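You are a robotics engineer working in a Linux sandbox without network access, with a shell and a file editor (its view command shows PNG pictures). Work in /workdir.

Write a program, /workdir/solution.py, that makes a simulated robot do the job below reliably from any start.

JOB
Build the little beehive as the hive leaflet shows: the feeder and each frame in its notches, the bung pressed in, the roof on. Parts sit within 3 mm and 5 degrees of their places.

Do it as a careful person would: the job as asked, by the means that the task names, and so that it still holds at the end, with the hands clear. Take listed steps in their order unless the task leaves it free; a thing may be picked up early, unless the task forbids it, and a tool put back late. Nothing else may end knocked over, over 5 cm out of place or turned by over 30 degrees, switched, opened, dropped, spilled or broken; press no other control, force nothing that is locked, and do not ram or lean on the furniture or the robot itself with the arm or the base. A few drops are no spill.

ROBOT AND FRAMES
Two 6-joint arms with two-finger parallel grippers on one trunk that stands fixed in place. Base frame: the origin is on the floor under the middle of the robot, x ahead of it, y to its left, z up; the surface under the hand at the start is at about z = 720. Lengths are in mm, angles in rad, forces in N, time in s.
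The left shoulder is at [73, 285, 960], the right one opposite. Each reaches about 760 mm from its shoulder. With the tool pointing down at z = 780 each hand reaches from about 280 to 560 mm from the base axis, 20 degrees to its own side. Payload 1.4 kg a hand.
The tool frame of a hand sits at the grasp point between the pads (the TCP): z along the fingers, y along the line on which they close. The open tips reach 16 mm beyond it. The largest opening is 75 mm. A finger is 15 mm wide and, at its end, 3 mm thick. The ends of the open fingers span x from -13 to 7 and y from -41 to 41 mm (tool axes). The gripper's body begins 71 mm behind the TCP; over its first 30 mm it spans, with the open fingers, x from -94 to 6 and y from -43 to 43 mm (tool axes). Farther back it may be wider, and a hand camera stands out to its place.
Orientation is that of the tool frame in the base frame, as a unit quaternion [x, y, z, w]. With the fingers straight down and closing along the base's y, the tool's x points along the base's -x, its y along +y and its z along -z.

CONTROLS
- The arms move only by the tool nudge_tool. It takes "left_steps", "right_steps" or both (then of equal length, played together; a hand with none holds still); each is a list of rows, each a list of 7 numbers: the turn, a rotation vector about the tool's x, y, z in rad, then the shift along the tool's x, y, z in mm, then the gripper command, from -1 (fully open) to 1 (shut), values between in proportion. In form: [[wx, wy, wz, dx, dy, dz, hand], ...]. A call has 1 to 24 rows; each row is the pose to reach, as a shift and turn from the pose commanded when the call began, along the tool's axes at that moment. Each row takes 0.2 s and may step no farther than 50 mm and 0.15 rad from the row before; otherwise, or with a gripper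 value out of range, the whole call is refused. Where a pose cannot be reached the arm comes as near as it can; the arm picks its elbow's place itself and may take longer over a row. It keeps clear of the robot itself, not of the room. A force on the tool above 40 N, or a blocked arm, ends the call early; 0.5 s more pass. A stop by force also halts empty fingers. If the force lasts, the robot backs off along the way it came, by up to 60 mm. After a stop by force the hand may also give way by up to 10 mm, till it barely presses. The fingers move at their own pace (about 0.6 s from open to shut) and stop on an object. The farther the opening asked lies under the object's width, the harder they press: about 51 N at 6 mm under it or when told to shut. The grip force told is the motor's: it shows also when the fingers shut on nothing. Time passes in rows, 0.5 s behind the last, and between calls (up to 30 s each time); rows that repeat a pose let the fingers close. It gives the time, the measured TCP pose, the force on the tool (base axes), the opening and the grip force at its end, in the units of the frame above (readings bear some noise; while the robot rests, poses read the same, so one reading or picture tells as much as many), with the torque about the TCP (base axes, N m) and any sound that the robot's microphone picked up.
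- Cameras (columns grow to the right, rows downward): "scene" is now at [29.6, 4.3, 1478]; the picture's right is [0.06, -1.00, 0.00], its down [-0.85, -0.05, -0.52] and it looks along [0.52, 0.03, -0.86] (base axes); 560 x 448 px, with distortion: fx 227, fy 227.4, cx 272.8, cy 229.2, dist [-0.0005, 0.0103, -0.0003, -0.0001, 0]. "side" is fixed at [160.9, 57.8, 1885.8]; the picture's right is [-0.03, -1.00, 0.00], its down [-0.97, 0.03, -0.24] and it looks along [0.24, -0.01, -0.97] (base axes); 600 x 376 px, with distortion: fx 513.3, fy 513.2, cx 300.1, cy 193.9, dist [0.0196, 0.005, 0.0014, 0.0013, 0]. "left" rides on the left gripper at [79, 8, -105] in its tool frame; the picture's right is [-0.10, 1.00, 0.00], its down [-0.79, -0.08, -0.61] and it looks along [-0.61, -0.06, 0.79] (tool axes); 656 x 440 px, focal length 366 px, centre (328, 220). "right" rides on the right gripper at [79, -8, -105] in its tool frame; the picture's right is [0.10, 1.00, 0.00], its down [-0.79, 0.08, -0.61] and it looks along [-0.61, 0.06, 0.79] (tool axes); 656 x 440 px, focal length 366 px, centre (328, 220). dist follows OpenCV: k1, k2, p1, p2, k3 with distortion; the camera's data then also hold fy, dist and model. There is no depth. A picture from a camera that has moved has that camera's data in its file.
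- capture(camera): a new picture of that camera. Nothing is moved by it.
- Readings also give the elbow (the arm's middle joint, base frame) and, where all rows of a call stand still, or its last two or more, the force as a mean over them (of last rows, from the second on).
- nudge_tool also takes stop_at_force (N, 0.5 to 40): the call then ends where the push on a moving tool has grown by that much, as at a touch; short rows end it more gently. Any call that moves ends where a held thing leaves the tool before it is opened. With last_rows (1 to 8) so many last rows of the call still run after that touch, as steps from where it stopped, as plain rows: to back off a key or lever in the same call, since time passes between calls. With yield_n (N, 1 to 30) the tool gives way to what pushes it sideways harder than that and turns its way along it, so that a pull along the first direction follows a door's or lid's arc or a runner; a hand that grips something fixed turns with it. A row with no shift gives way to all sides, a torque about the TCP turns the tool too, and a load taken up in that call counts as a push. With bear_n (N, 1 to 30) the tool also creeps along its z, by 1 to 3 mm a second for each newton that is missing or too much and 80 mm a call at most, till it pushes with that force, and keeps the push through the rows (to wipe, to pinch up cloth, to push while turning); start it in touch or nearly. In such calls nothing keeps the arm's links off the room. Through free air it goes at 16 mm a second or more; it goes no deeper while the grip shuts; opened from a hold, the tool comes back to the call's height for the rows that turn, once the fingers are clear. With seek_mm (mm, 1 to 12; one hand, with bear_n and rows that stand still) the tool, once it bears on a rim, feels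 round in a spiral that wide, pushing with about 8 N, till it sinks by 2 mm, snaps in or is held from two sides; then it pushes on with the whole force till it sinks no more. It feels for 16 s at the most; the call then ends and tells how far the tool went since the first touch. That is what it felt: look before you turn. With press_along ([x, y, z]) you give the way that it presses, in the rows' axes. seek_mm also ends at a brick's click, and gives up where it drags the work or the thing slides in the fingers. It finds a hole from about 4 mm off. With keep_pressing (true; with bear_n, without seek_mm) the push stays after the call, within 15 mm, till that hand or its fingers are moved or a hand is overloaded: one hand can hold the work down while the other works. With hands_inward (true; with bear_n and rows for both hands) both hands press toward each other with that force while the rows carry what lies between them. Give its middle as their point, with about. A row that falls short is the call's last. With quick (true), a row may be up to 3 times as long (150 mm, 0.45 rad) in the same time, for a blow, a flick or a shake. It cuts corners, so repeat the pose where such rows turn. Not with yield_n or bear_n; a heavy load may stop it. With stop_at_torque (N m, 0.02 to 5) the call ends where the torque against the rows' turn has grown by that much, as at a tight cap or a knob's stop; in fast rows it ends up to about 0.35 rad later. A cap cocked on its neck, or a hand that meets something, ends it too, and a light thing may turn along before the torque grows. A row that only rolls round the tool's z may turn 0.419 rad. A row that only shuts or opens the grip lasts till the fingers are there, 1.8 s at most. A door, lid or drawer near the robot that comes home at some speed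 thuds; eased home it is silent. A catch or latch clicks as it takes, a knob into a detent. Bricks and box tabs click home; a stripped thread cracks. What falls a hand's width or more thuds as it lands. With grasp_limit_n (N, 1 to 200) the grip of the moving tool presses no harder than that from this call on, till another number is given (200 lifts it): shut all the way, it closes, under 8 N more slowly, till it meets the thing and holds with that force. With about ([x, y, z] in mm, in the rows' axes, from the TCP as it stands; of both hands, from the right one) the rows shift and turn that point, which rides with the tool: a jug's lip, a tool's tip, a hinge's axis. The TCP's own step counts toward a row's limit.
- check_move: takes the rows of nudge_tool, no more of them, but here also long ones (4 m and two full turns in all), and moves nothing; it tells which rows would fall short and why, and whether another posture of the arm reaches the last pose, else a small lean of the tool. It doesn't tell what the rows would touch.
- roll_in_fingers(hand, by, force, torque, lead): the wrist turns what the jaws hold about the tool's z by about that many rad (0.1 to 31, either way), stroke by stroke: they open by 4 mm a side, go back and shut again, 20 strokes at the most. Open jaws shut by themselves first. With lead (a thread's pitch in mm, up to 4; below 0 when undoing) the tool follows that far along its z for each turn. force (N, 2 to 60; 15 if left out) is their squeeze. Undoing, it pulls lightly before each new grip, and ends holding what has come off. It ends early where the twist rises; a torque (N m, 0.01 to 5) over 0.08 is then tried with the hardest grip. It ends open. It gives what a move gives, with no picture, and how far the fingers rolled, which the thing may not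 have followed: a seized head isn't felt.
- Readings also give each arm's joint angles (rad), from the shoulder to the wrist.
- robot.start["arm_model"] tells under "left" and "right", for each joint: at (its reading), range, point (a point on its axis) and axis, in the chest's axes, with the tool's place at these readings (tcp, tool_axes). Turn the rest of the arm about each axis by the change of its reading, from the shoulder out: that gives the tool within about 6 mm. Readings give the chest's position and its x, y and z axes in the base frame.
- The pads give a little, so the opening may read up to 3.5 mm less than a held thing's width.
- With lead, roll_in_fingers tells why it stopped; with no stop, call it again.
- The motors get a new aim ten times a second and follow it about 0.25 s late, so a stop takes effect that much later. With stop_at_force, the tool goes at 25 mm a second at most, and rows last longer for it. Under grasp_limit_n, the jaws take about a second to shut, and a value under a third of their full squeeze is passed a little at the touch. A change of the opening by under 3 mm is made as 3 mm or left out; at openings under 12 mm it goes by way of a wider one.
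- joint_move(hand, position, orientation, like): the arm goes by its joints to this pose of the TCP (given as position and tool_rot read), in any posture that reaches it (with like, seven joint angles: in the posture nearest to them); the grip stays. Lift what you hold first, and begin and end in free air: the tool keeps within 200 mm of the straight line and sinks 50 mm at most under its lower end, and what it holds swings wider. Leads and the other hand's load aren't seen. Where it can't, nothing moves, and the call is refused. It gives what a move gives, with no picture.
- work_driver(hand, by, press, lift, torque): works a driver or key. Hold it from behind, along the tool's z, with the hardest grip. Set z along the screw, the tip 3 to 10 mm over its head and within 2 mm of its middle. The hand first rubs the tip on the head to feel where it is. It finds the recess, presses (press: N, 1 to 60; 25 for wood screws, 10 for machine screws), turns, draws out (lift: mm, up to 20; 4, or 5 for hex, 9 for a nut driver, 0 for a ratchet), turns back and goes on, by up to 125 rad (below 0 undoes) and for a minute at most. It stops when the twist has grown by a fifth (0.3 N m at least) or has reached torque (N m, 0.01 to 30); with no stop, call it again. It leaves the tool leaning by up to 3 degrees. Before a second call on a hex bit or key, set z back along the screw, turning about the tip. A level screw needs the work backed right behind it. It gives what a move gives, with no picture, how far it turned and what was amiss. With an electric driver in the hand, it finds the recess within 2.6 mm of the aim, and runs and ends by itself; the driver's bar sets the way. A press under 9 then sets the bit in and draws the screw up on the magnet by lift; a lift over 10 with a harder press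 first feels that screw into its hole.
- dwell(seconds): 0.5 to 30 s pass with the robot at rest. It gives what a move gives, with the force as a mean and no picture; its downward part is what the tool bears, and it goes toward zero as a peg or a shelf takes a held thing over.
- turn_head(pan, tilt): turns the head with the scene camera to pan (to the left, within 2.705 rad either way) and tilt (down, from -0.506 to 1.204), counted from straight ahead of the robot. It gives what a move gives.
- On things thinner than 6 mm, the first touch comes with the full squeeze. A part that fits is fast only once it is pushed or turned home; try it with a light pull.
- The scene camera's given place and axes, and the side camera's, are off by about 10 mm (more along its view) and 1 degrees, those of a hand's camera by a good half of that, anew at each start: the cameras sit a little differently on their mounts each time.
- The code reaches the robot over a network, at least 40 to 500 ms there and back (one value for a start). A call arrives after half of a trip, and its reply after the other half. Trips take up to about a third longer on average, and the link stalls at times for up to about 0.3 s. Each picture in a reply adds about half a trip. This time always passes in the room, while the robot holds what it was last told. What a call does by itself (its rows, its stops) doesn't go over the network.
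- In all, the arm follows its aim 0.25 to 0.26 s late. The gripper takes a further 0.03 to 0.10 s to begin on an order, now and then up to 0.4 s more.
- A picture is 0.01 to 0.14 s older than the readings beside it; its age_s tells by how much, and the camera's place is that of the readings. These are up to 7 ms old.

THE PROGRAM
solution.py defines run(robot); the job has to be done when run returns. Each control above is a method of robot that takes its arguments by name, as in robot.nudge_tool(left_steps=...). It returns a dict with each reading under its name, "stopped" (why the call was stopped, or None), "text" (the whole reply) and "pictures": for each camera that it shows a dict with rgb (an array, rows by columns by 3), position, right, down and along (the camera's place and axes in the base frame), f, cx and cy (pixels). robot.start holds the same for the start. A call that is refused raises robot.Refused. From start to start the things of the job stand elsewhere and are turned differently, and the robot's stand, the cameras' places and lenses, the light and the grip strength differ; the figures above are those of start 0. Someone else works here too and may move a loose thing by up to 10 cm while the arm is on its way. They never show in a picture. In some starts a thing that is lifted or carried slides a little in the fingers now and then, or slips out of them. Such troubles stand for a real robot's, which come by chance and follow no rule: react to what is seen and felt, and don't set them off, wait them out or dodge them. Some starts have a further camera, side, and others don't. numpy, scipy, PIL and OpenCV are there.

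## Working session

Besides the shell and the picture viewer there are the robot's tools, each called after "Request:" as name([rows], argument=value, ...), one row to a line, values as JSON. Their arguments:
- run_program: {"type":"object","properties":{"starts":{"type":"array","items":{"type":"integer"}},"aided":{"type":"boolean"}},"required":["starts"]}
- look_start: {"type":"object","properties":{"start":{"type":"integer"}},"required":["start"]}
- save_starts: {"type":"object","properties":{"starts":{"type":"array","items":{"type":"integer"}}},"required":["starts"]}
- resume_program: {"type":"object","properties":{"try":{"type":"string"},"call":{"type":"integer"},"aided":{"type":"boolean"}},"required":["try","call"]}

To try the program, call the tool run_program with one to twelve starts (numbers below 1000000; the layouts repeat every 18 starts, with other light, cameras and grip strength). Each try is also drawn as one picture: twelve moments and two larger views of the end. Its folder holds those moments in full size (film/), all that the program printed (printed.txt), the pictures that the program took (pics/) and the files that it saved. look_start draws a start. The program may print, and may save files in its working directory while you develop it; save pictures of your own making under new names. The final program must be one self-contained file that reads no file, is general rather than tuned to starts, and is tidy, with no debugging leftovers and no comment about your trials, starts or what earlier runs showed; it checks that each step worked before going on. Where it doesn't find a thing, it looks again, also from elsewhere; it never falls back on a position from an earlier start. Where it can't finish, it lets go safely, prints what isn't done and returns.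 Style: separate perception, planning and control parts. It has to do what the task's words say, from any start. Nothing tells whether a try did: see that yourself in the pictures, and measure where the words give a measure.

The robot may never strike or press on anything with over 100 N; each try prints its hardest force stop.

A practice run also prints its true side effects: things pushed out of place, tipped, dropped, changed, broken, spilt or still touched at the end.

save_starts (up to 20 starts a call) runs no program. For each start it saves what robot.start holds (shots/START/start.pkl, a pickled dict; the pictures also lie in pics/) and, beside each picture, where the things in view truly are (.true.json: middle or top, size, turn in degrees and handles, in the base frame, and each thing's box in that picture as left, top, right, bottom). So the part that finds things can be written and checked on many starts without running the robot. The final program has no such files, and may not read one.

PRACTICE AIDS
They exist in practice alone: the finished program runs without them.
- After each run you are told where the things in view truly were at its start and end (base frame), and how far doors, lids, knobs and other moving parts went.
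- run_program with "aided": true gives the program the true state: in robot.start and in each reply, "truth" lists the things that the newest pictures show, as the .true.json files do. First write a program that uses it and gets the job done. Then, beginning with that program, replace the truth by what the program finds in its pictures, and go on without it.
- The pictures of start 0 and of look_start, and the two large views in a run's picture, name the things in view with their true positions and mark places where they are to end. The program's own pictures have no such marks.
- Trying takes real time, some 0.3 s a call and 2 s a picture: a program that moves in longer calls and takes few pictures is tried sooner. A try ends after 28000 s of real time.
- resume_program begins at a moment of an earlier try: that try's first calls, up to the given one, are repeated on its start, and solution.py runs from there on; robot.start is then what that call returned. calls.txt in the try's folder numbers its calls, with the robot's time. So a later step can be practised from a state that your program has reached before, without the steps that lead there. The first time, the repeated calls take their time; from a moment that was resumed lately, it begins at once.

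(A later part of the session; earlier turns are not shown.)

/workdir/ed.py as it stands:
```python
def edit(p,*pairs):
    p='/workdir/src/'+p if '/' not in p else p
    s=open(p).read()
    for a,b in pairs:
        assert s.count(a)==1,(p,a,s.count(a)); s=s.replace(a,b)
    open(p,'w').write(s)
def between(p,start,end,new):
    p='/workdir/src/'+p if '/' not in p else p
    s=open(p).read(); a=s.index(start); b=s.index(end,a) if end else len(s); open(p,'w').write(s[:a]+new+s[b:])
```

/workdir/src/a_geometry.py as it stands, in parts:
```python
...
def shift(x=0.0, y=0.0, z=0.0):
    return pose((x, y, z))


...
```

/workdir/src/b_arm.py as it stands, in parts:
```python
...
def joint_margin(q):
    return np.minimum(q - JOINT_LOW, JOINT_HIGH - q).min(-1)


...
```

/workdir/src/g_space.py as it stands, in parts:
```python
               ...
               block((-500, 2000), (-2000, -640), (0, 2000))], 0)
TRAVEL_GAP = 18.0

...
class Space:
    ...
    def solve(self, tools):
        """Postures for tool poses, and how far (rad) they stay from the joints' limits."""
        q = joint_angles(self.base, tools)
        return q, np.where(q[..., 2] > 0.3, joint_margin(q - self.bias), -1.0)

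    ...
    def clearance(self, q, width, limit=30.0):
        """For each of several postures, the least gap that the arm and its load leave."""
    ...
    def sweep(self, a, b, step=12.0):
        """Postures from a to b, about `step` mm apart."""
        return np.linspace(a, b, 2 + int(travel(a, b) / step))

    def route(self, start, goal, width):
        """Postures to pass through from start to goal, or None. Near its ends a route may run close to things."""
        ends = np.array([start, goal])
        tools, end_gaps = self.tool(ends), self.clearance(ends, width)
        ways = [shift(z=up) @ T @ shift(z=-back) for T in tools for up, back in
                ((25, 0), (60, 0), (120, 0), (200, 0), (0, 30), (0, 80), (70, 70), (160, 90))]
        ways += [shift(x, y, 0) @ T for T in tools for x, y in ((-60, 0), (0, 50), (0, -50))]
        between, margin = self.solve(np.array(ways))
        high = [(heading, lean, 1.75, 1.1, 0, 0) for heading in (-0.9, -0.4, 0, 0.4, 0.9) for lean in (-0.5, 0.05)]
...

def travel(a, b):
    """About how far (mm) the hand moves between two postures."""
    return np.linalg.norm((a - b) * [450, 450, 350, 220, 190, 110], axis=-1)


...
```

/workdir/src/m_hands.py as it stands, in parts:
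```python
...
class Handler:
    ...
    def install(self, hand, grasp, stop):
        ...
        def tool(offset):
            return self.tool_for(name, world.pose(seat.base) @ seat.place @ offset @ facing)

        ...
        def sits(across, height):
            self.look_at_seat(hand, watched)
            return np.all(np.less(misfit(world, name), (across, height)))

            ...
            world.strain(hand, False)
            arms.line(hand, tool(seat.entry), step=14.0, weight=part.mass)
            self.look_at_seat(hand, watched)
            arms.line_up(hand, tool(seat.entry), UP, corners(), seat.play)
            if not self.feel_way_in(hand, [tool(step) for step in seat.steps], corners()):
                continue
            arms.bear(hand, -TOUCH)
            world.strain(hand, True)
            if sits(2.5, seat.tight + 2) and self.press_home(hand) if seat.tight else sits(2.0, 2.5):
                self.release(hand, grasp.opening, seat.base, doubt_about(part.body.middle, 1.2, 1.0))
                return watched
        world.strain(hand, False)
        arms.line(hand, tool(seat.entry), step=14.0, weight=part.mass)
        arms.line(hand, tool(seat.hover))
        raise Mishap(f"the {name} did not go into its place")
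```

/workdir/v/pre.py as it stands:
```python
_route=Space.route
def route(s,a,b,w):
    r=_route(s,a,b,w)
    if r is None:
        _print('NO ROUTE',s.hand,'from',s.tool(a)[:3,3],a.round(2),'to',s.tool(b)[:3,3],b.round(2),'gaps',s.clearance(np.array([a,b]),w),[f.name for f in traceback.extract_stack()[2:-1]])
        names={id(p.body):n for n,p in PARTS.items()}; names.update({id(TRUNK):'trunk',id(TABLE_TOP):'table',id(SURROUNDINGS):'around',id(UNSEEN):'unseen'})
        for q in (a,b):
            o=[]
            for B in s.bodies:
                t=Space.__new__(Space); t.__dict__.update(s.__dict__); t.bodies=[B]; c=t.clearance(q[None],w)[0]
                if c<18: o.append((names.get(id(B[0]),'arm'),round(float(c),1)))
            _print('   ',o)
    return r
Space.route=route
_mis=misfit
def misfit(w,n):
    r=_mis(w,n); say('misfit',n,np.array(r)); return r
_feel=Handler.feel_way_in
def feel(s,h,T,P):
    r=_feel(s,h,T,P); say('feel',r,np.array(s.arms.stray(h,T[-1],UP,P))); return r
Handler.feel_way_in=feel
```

```bash
cd /workdir && export OMP_NUM_THREADS=1 OPENBLAS_NUM_THREADS=1 && python - <<'E'
from ed import *
between('g_space.py','    def route(self','def travel(','''    def waypoints(self, ends):
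        """Postures that a route between two ends may lead through."""
        tools = self.tool(ends)
        ways = [shift(z=up) @ T @ shift(z=-back) for T in tools for up, back in
                ((25, 0), (60, 0), (120, 0), (200, 0), (0, 30), (0, 80), (70, 70), (160, 90))]
        ways += [shift(x, y, 0) @ T for T in tools for x, y in ((-60, 0), (0, 50), (0, -50))]
        between, margin = self.solve(np.array(ways))
        high = [(heading, lean, 1.75, 1.1, 0, 0) for heading in (-0.9, -0.4, 0, 0.4, 0.9) for lean in (-0.5, 0.05)]
        middles = [ends.mean(0) + [0, -lift, 0, 0, 0, 0] for lift in (0.2, 0.45, 0.7)]
        middles += [end + [0, -lift, 0, 0, 0, 0] for end in ends for lift in (0.3, 0.6)]
        return np.vstack([between[margin > 0.03], high, middles])

    def connect(self, ends, waypoints, width, least_gap):
        """The shortest way through some waypoints that keeps a gap; near its ends it may run closer to things."""
        end_gaps = self.clearance(ends, width)

        def free(postures):
            away = travel(postures[:, None], ends)
            needed = np.minimum(least_gap, (end_gaps - 1.5 + 0.12 * np.maximum(away - 25, 0)).min(1))
            return self.clearance(postures, width) >= needed

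        nodes = np.vstack([ends, waypoints[(joint_margin(waypoints - self.bias) > 0.03) & free(waypoints)]])
        lengths = travel(nodes[:, None], nodes) + 40
        tried = np.zeros(lengths.shape, bool)
        for _ in range(150):
            before = dijkstra(lengths, indices=0, return_predecessors=True)[1]
            if before[1] < 0:
                break
            path = [1]
            while path[0]:
                path.insert(0, before[path[0]])
            for a, b in zip(path, path[1:]):
                if not tried[a, b] and not free(self.sweep(nodes[a], nodes[b], min(16.0, 1.5 * least_gap))).all():
                    lengths[a, b] = lengths[b, a] = np.inf
                    break
                tried[a, b] = tried[b, a] = True
            else:
                return nodes[path]
        return None

    def route(self, start, goal, width):
        """Postures to pass through from start to goal, or None. Narrower ways are tried only where no wide one is."""
        ends = np.array([start, goal])
        waypoints = self.waypoints(ends)
        scattered = np.repeat(ends, 40, 0) + np.random.default_rng(0).normal(size=(80, 6)) * 0.15
        for least_gap, more in itertools.product(TRAVEL_GAPS, (scattered[:0], scattered)):
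            route = self.connect(ends, np.vstack([waypoints, more]), width, least_gap)
            if route is not None:
                return route
        return None


''')
edit('g_space.py',("TRAVEL_GAP = 18.0","TRAVEL_GAPS = (18.0, 10.0, 4.0)"))
edit('m_hands.py',("else sits(2.0, 2.5):","else sits(2.0, 2 + part.body.radius / 50):"))
E
./build.sh dev_rec.py; PRE=v/pre.py timeout 500 python mock.py 2 2>&1 | cut -c1-400; (PRE=v/pre.py nice -n 15 python mock.py 1,3,4,5,6,7,8,9,10,11,13,14,16,17 > v/mock_all.txt 2>&1 &)
```

```text
2573 solution.py
NO ROUTE left from [495.6 424.  809.8] [-0.   0.9  1.5  0.8  1.1  1.6] to [563.6  69.5 962.7] [-0.2  1.   0.7  1.1 -1.1 -1.2] gaps [29.4 -0.6] ['build', 'fit', 'keep_at', '<lambda>', 'advance', 'install', 'go_to', 'go']
    []
    [('arm', -0.6)]
== 2 sim 480 cpu 109 calls 395 bad {'box': 3} hits {} 
    {'slide': 'r~(w66 t90) l(w18 t74)', 'crown': 'r~(w13 t41) l(w13 t69)', 'roof': 'l(w15 t34 a-15) l(w15 t64)'} 
    ['Trouble: no free route for the left arm.', 'The hive is built.']
```

Request:
run_program(starts=[18,20,21,23,29,34])

```text
start 18: the program ran to its end; ended at 757 s after 437 calls; force stops 0; side effects: hive bung is still touched; hive crown is still touched; picture: runs/024_start18/film.png
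truly, at the start (base frame, mm): hive box middle [395.0, 395.0, 782.0], turned -93.0 degrees; entrance slide middle [560.0, -445.0, 731.0], turned -170.0 degrees; comb frame middle [431.0, -137.0, 776.0], turned -92.0 degrees; comb frame middle [430.0, -171.0, 776.0], turned -92.0 degrees; comb frame middle [429.0, -205.0, 776.0], turned -92.0 degrees; comb frame middle [428.0, -239.0, 776.0], turned -92.0 degrees; comb frame middle [427.0, -273.0, 776.0], turned -92.0 degrees; syrup feeder middle [429.0, -413.0, 770.0], turned -54.0 degrees; crown board middle [590.0, -242.0, 743.0], turned -92.0 degrees; hive roof middle [581.0, 384.0, 763.0], turned -93.0 degrees; cork bung middle [319.0, -428.0, 731.0], turned 175.0 degrees; frame board middle [509.0, -270.0, 767.0], turned -92.0 degrees; hive floor middle [495.0, 50.0, 739.0], turned -90.0 degrees; bottled plums jar middle [436.0, -670.0, 1003.0], turned 168.0 degrees
truly, at the end (base frame, mm): hive box middle [511.0, 51.0, 802.0], turned -90.0 degrees; entrance slide middle [436.0, 51.0, 788.0], turned -90.0 degrees; comb frame middle [515.0, 136.0, 812.0], turned -90.0 degrees; comb frame middle [516.0, 101.0, 812.0], turned -90.0 degrees; comb frame middle [515.0, 68.0, 812.0], turned -90.0 degrees; comb frame middle [515.0, 34.0, 812.0], turned -90.0 degrees; comb frame middle [516.0, 0.0, 812.0], turned -90.0 degrees; syrup feeder middle [516.0, -34.0, 812.0], turned -90.0 degrees; crown board middle [493.0, 110.0, 879.0], turned -125.0 degrees; hive roof middle [581.0, 384.0, 763.0], turned -93.0 degrees; cork bung middle [446.0, 44.0, 869.0], turned -94.0 degrees; hive floor middle [496.0, 50.0, 739.0], turned -90.0 degrees; frame board middle [509.0, -270.0, 767.0], turned -92.0 degrees; hive leaflet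 middle [787.0, 70.0, 853.0], turned -90.0 degrees; hive box board middle [491.0, 390.0, 725.0], turned -93.0 degrees
Trouble: the right arm was stopped in row 1 (right hand): the held thing left the tool; the commanded pose is now the measured one.
Trouble: the right arm was stopped in row 3 (right hand): the arm was blocked; the commanded pose is now the measured one.
Trouble: the right arm fell short on its route.
Trouble: the right arm fell short on its route.
Trouble: the right arm fell short on its route.
Trouble: the right arm fell short on its route.
Trouble: the right arm fell short on its route.
Trouble: the right arm fell short on its route.
Trouble: the right arm fell short on its route.
Trouble: the right arm was stopped in row 3 (right hand): the arm was blocked (hand on something outside); the commanded pose is now the measured one.
Trouble: the right arm fell short on its route.
Trouble: the right arm fell short on its route.
Trouble: the right arm fell short on its route.
The hands could not be taken clear.
Not fitted: bung, roof.

start 20: the program ran to its end; ended at 1380 s after 952 calls; force stops 0; side effects: none; picture: runs/024_start20/film.png
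truly, at the start (base frame, mm): hive box middle [424.0, 361.0, 782.0], turned -85.0 degrees; entrance slide middle [378.0, -392.0, 741.0], turned -89.0 degrees; comb frame middle [458.0, -140.0, 776.0], turned -90.0 degrees; comb frame middle [458.0, -174.0, 776.0], turned -90.0 degrees; comb frame middle [458.0, -208.0, 776.0], turned -90.0 degrees; comb frame middle [458.0, -242.0, 776.0], turned -90.0 degrees; comb frame middle [458.0, -276.0, 776.0], turned -90.0 degrees; syrup feeder middle [458.0, -455.0, 760.0], turned -100.0 degrees; crown board middle [631.0, -308.0, 743.0], turned 101.0 degrees; hive roof middle [610.0, 379.0, 763.0], turned -85.0 degrees; cork bung middle [364.0, -180.0, 731.0], turned -71.0 degrees; frame board middle [540.0, -270.0, 767.0], turned -90.0 degrees; hive floor middle [545.0, 50.0, 739.0], turned -90.0 degrees; bottled plums jar middle [363.0, -670.0, 1003.0], turned -176.0 degrees
truly, at the end (base frame, mm): hive box middle [579.0, 48.0, 802.0], turned -87.0 degrees; entrance slide middle [503.0, 45.0, 788.0], turned -87.0 degrees; comb frame middle [579.0, 133.0, 812.0], turned -87.0 degrees; comb frame middle [580.0, 100.0, 812.0], turned -87.0 degrees; comb frame middle [583.0, 66.0, 812.0], turned -87.0 degrees; comb frame middle [583.0, 31.0, 812.0], turned -87.0 degrees; comb frame middle [586.0, -2.0, 812.0], turned -87.0 degrees; syrup feeder middle [587.0, -36.0, 812.0], turned -87.0 degrees; crown board middle [586.0, 111.0, 868.0], turned -123.0 degrees; hive roof middle [610.0, 379.0, 763.0], turned -85.0 degrees; cork bung middle [495.0, 487.0, 742.0], turned 126.0 degrees; bottled plums jar middle [363.0, -670.0, 1003.0], turned -176.0 degrees; bottled plums jar middle [486.0, -670.0, 1003.0], turned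 168.0 degrees
Trouble: the frame 1 did not go into its place.
Trouble: the frame 1 did not go into its place.
Trouble: the frame 4 did not go into its place.
Trouble: the frame 4 did not go into its place.
Trouble: the frame 4 did not go into its place.
Trouble: the frame 5 did not go into its place.
Trouble: the left arm was stopped in row 9 (left hand): the arm was blocked; the commanded pose is now the measured one.
Trouble: the left arm was stopped in row 7 (left hand): the arm was blocked; the commanded pose is now the measured one.
Trouble: the left arm was stopped in row 7 (left hand): the arm was blocked; the commanded pose is now the measured one.
Trouble: the left arm was stopped in row 7 (left hand): the arm was blocked; the commanded pose is now the measured one.
Trouble: the left arm was stopped in row 7 (left hand): the arm was blocked; the commanded pose is now the measured one.
Trouble: the left arm was stopped in row 7 (left hand): the arm was blocked; the commanded pose is now the measured one.
Trouble: the left arm fell short on its route.
Trouble: the left arm fell short on its route.
Not fitted: bung, roof.

start 21: the program ran to its end; ended at 721 s after 430 calls; force stops 0; side effects: none; picture: runs/024_start21/film.png
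truly, at the start (base frame, mm): hive box middle [305.0, 473.0, 782.0], turned 73.0 degrees; entrance slide middle [419.0, -412.0, 728.0], turned -3.0 degrees; comb frame middle [334.0, -129.0, 776.0], turned -91.0 degrees; comb frame middle [334.0, -163.0, 776.0], turned -91.0 degrees; comb frame middle [333.0, -197.0, 776.0], turned -91.0 degrees; comb frame middle [333.0, -231.0, 776.0], turned -91.0 degrees; comb frame middle [333.0, -265.0, 776.0], turned -91.0 degrees; syrup feeder middle [332.0, -299.0, 776.0], turned -91.0 degrees; crown board middle [495.0, -230.0, 743.0], turned -91.0 degrees; hive roof middle [555.0, 420.0, 760.0], turned 94.0 degrees; cork bung middle [242.0, -464.0, 731.0], turned 63.0 degrees; frame board middle [415.0, -260.0, 767.0], turned -91.0 degrees; hive floor middle [395.0, 50.0, 739.0], turned -90.0 degrees; hive box board middle [388.0, 375.0, 725.0], turned -91.0 degrees; hive leaflet middle [688.0, 33.0, 853.0], turned -91.0 degrees; bottled plums jar middle [336.0, -670.0, 1003.0], turned 168.0 degrees
truly, at the end (base frame, mm): hive box middle [410.0, 50.0, 802.0], turned -90.0 degrees; entrance slide middle [335.0, 50.0, 788.0], turned -90.0 degrees; comb frame middle [415.0, 134.0, 812.0], turned -90.0 degrees; comb frame middle [415.0, 100.0, 812.0], turned -90.0 degrees; comb frame middle [414.0, 66.0, 812.0], turned -89.0 degrees; comb frame middle [415.0, 33.0, 812.0], turned -90.0 degrees; comb frame middle [414.0, -1.0, 812.0], turned -90.0 degrees; syrup feeder middle [415.0, -35.0, 812.0], turned -90.0 degrees; crown board middle [415.0, 49.0, 868.0], turned -90.0 degrees; hive roof middle [414.0, 51.0, 878.0], turned -90.0 degrees; cork bung middle [415.0, -33.0, 868.0], turned -164.0 degrees; bottled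 plums jar middle [213.0, -670.0, 1003.0], turned -176.0 degrees; bottled plums jar middle [336.0, -670.0, 1003.0], turned 168.0 degrees
Trouble: the left arm was stopped in row 1 (left hand): the held thing left the tool; the commanded pose is now the measured one.
Trouble: the right arm was stopped in row 5 (right hand): the held thing left the tool; the commanded pose is now the measured one.
The hive is built.

start 23: the program ran to its end; ended at 777 s after 453 calls; force stops 0; side effects: none; picture: runs/024_start23/film.png
truly, at the start (base frame, mm): hive box middle [393.0, 348.0, 782.0], turned -91.0 degrees; entrance slide middle [371.0, -523.0, 725.0], turned 166.0 degrees; comb frame middle [445.0, -193.0, 776.0], turned -91.0 degrees; comb frame middle [444.0, -227.0, 776.0], turned -91.0 degrees; comb frame middle [443.0, -261.0, 776.0], turned -91.0 degrees; comb frame middle [443.0, -295.0, 776.0], turned -91.0 degrees; comb frame middle [442.0, -329.0, 776.0], turned -91.0 degrees; syrup feeder middle [540.0, -517.0, 766.0], turned -176.0 degrees; crown board middle [666.0, -336.0, 743.0], turned -5.0 degrees; hive roof middle [632.0, 374.0, 763.0], turned 164.0 degrees; cork bung middle [646.0, -185.0, 741.0], turned -10.0 degrees; hive floor middle [495.0, 0.0, 739.0], turned -90.0 degrees; frame board middle [524.0, -324.0, 767.0], turned -91.0 degrees
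truly, at the end (base frame, mm): hive box middle [511.0, 0.0, 802.0], turned -90.0 degrees; entrance slide middle [436.0, -1.0, 788.0], turned -90.0 degrees; comb frame middle [516.0, 84.0, 812.0], turned -90.0 degrees; comb frame middle [515.0, 51.0, 812.0], turned -90.0 degrees; comb frame middle [515.0, 16.0, 812.0], turned -90.0 degrees; comb frame middle [516.0, -17.0, 812.0], turned -90.0 degrees; comb frame middle [516.0, -51.0, 812.0], turned -90.0 degrees; syrup feeder middle [514.0, -85.0, 812.0], turned -91.0 degrees; crown board middle [516.0, 3.0, 868.0], turned -91.0 degrees; hive roof middle [515.0, 1.0, 878.0], turned 89.0 degrees; cork bung middle [515.0, -79.0, 868.0], turned 12.0 degrees; bottled plums jar middle [313.0, -720.0, 1003.0], turned -176.0 degrees; bottled ratatouille jar middle [72.0, -721.0, 1003.0], turned -166.0 degrees; bottled plums jar middle [436.0, -720.0, 1003.0], turned 168.0 degrees
The hive is built.

start 29: the program ran to its end; ended at 996 s after 610 calls; force stops 1, the hardest at 40 N; side effects: none; picture: runs/024_start29/film.png
truly, at the start (base frame, mm): hive box middle [323.0, 353.0, 782.0], turned -78.0 degrees; entrance slide middle [391.0, -477.0, 743.0], turned 102.0 degrees; comb frame middle [358.0, -240.0, 776.0], turned -90.0 degrees; comb frame middle [358.0, -274.0, 776.0], turned -90.0 degrees; comb frame middle [358.0, -308.0, 776.0], turned -90.0 degrees; comb frame middle [358.0, -342.0, 776.0], turned -90.0 degrees; comb frame middle [358.0, -376.0, 776.0], turned -90.0 degrees; syrup feeder middle [283.0, -154.0, 760.0], turned 134.0 degrees; crown board middle [520.0, -340.0, 743.0], turned -90.0 degrees; hive roof middle [579.0, 358.0, 762.0], turned -114.0 degrees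; cork bung middle [339.0, -539.0, 733.0], turned 98.0 degrees; frame board middle [440.0, -370.0, 767.0], turned -90.0 degrees; hive floor middle [445.0, -50.0, 739.0], turned -90.0 degrees; hive box board middle [428.0, 282.0, 725.0], turned -90.0 degrees; bottled plums jar middle [386.0, -770.0, 1003.0], turned 168.0 degrees
truly, at the end (base frame, mm): hive box middle [460.0, -49.0, 802.0], turned -90.0 degrees; entrance slide middle [385.0, -50.0, 788.0], turned -90.0 degrees; comb frame middle [465.0, 35.0, 812.0], turned -90.0 degrees; comb frame middle [466.0, 2.0, 812.0], turned -90.0 degrees; comb frame middle [465.0, -32.0, 812.0], turned -89.0 degrees; comb frame middle [464.0, -66.0, 812.0], turned -90.0 degrees; comb frame middle [466.0, -100.0, 812.0], turned -90.0 degrees; syrup feeder middle [465.0, -134.0, 812.0], turned 91.0 degrees; crown board middle [271.0, -59.0, 745.0], turned -67.0 degrees; hive roof middle [579.0, 358.0, 762.0], turned -114.0 degrees; cork bung middle [303.0, -135.0, 752.0], turned -180.0 degrees; bottled plums jar middle [263.0, -770.0, 1003.0], turned -176.0 degrees; bottled ratatouille jar middle [22.0, -771.0, 1003.0], turned -166.0 degrees; bottled plums jar middle [386.0, -770.0, 1003.0], turned 168.0 degrees
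Trouble: the right arm was stopped in row 3 (right hand): the force on the tool passed its limit at 40 N (the readings are from after the stop); the commanded pose is now the measured one.
Trouble: the right arm was stopped in row 1 (right hand): the arm was blocked (hand on something outside); the commanded pose is now the measured one.
Trouble: the bung did not go into its place.
Trouble: the left arm was stopped in row 6 (left hand): the arm was blocked; the commanded pose is now the measured one.
Trouble: the crown is not where it was.
Trouble: the hive is not to be seen.
Not fitted: bung, roof.

start 34: the program ran to its end; ended at 802 s after 462 calls; force stops 0; side effects: none; picture: runs/024_start34/film.png
truly, at the start (base frame, mm): hive box middle [343.0, 382.0, 782.0], turned -94.0 degrees; entrance slide middle [334.0, -441.0, 728.0], turned -65.0 degrees; comb frame middle [375.0, -129.0, 776.0], turned -93.0 degrees; comb frame middle [373.0, -163.0, 776.0], turned -93.0 degrees; comb frame middle [371.0, -197.0, 776.0], turned -93.0 degrees; comb frame middle [369.0, -231.0, 776.0], turned -93.0 degrees; comb frame middle [368.0, -265.0, 776.0], turned -93.0 degrees; syrup feeder middle [257.0, -227.0, 760.0], turned 7.0 degrees; crown board middle [531.0, -238.0, 743.0], turned -93.0 degrees; hive roof middle [530.0, 370.0, 763.0], turned -94.0 degrees; cork bung middle [380.0, -315.0, 741.0], turned 38.0 degrees; frame board middle [450.0, -263.0, 767.0], turned -93.0 degrees; hive floor middle [445.0, 50.0, 739.0], turned -90.0 degrees; hive box board middle [440.0, 376.0, 725.0], turned -94.0 degrees; bottled plums jar middle [263.0, -670.0, 1003.0], turned -176.0 degrees; bottled plums jar middle [386.0, -670.0, 1003.0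], turned 168.0 degrees
truly, at the end (base frame, mm): hive box middle [460.0, 50.0, 802.0], turned -90.0 degrees; entrance slide middle [385.0, 49.0, 788.0], turned -90.0 degrees; comb frame middle [464.0, 135.0, 812.0], turned -90.0 degrees; comb frame middle [465.0, 100.0, 812.0], turned -90.0 degrees; comb frame middle [465.0, 68.0, 812.0], turned -90.0 degrees; comb frame middle [465.0, 33.0, 812.0], turned -90.0 degrees; comb frame middle [465.0, -1.0, 812.0], turned -90.0 degrees; syrup feeder middle [465.0, -35.0, 812.0], turned -90.0 degrees; crown board middle [466.0, 50.0, 868.0], turned -90.0 degrees; hive roof middle [466.0, 51.0, 878.0], turned 90.0 degrees; bottled plums jar middle [263.0, -670.0, 1003.0], turned -176.0 degrees; bottled plums jar middle [386.0, -670.0, 1003.0], turned 168.0 degrees; bottled ratatouille jar middle [22.0, -671.0, 1003.0], turned -166.0 degrees
The hive is built.
```

```bash
cd /workdir; ls; wc -l src/*; cat v/mock_all.txt | tail -80; ls runs | tail -20
```

```text
__pycache__
build.sh
cmp.py
crop.py
dev.py
dev2.py
dev_fing.py
dev_id.py
dev_k.py
dev_peek.py
dev_rec.py
dev_seed.py
dev_survey.py
ed.py
fing.py
fitdim.py
kin0.py
lib.py
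lib0.py
lib1.py
m1.py
m2.py
m3.py
m4.py
m5.py
m_box.py
m_floor.py
m_rack.py
m_rest.py
mock.py
mont.py
pics
reach.py
runs
scoreview.py
shots
shots_of.py
show.py
solution.py
src
start0
sub.py
t1.py
t2.py
t3.py
t4.py
t5.py
t6.py
t7.py
t8.py
t9.py
t_.py
tools_m.py
tr.py
truth.py
v
why.py
   211 src/a_geometry.py
   122 src/b_arm.py
   229 src/c_parts.py
   232 src/d_match.py
   204 src/e_world.py
   239 src/f_search.py
   147 src/g_space.py
   222 src/h_moves.py
    77 src/i_views.py
   153 src/j_arms.py
    96 src/k_eyes.py
   201 src/l_scout.py
   206 src/m_hands.py
   142 src/n_job.py
  2481 total
== 1 sim 480 cpu 33 calls 405 bad {} hits {'r>roof': -14.7} 
    {'slide': 'r~(w66 t82) l(w18 t74)', 'frame 1': 'r(w18 t0) l(w18 t29)'} 
    ['The hive is built.']
== 3 sim 442 cpu 34 calls 351 bad {'frame 1': 3} hits {} 
    {'slide': 'r~(w66 t90) l(w18 t30)'} 
    ['The hive is built.']
== 4 sim 436 cpu 35 calls 376 bad {'box': 3} hits {'box>floor': -10.2, 'frame 1>rack': -3.2, 'r>roof': -3.7} 
    {'slide': 'l~(w66 t52) r(w18 t74)', 'roof': 'l(w15 t65 a-30)'} 
    ['The hive is built.']
== 5 sim 457 cpu 37 calls 381 bad {} hits {'box>floor': -4.7, 'feeder>rack': -4.1, 'frame 5>box': -3.3, 'r>roof': -17.7} 
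    {'slide': 'r~(w66 t75) l(w18 t75)', 'frame 1': 'r(w18 t0) l(w18 t20)', 'crown': 'r(w13 t50 a-30)'} 
    ['The hive is built.']
== 6 sim 532 cpu 49 calls 465 bad {} hits {'frame 3>box': -3.6, 'frame 4>box': -3.2, 'r>roof': -11.1} 
    {'slide': 'r~(w66 t52) l(w18 t75)', 'frame 1': 'r(w18 t9) l(w18 t30)', 'frame 2': 'r(w18 t0) l(w18 t30)', 'roof': 'l(w15 t24 a-15) l(w15 t64)'} 
    ['The hive is built.']
== 7 sim 398 cpu 27 calls 341 bad {} hits {} 
    {'slide': 'r~(w66 t52) l(w18 t60)'} 
    ['The hive is built.']
== 8 sim 846 cpu 68 calls 787 bad {} hits {'slide>rack': -4.2, 'frame 4>box': -3.1, 'r>roof': -3.9} 
    {'slide': 'r~(w66 t82) l(w18 t75)', 'frame 1': 'r(w18 t0) l(w18 t30)', 'frame 2': 'r(w18 t0) l(w18 t30)', 'crown': 'r~(w13 t48) l(w13 t60)'} 
    ['Trouble: the roof did not go into its place.', 'The hive is built.']
== 9 sim 441 cpu 65 calls 385 bad {} hits {} 
    {'slide': 'r~(w66 t75) l(w18 t44)'} 
    ['The hive is built.']
== 10 sim 494 cpu 70 calls 401 bad {} hits {'box>floor': -3.3} 
    {'slide': 'r~(w66 t90) l(w18 t75)', 'frame 1': 'r(w18 t0) l(w18 t20)', 'roof': 'l(w15 t44 a15)'} 
    ['The hive is built.']
== 11 sim 463 cpu 29 calls 405 bad {} hits {} 
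    {'slide': 'r~(w66 t90) l(w18 t45)'} 
    ['The hive is built.']
== 13 sim 203 cpu 15 calls 125 bad {'feeder': 358, 'frame 1': 290, 'frame 2': 290, 'frame 3': 289, 'frame 4': 289, 'frame 5': 289, 'crown': 564, 'bung': 121, 'roof': 423} hits {} 
    {'slide': 'r~(w66 t90) l(w18 t30)', 'feeder': None} 
    ['Trouble: the feeder is out of reach.', 'Not fitted: feeder, frame 1, frame 2, frame 3, frame 4, frame 5, crown, bung, roof.']
== 14 sim 549 cpu 43 calls 476 bad {'bung': 3} hits {'crown>bung': -8.0} 
    {'slide': 'r~(w66 t75) l(w18 t74)', 'frame 1': 'r(w18 t0) l(w18 t20)', 'crown': 'r(w13 t40) l(w13 t39)'} 
    ['The hive is built.']
== 16 sim 443 cpu 32 calls 377 bad {} hits {} 
    {'slide': 'r~(w66 t75) l(w18 t60)'} 
    ['The hive is built.']
== 17 sim 535 cpu 190 calls 439 bad {} hits {'box>floor': -10.1} 
    {'slide': 'r~(w66 t82) l(w18 t74)', 'frame 1': 'r(w18 t10) l(w18 t39)', 'frame 2': 'r(w18 t10) l(w18 t49)', 'roof': None} 
    ['Trouble: the roof is out of reach.', 'The hive is built.']
017_start3
017_start7
017_start9
018_start11
019_start0
019_start11
019_start15
019_start17
019_start2
019_start5
020_start2
021_start5
022_start5
023_start11
024_start18
024_start20
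024_start21
024_start23
024_start29
024_start34
```

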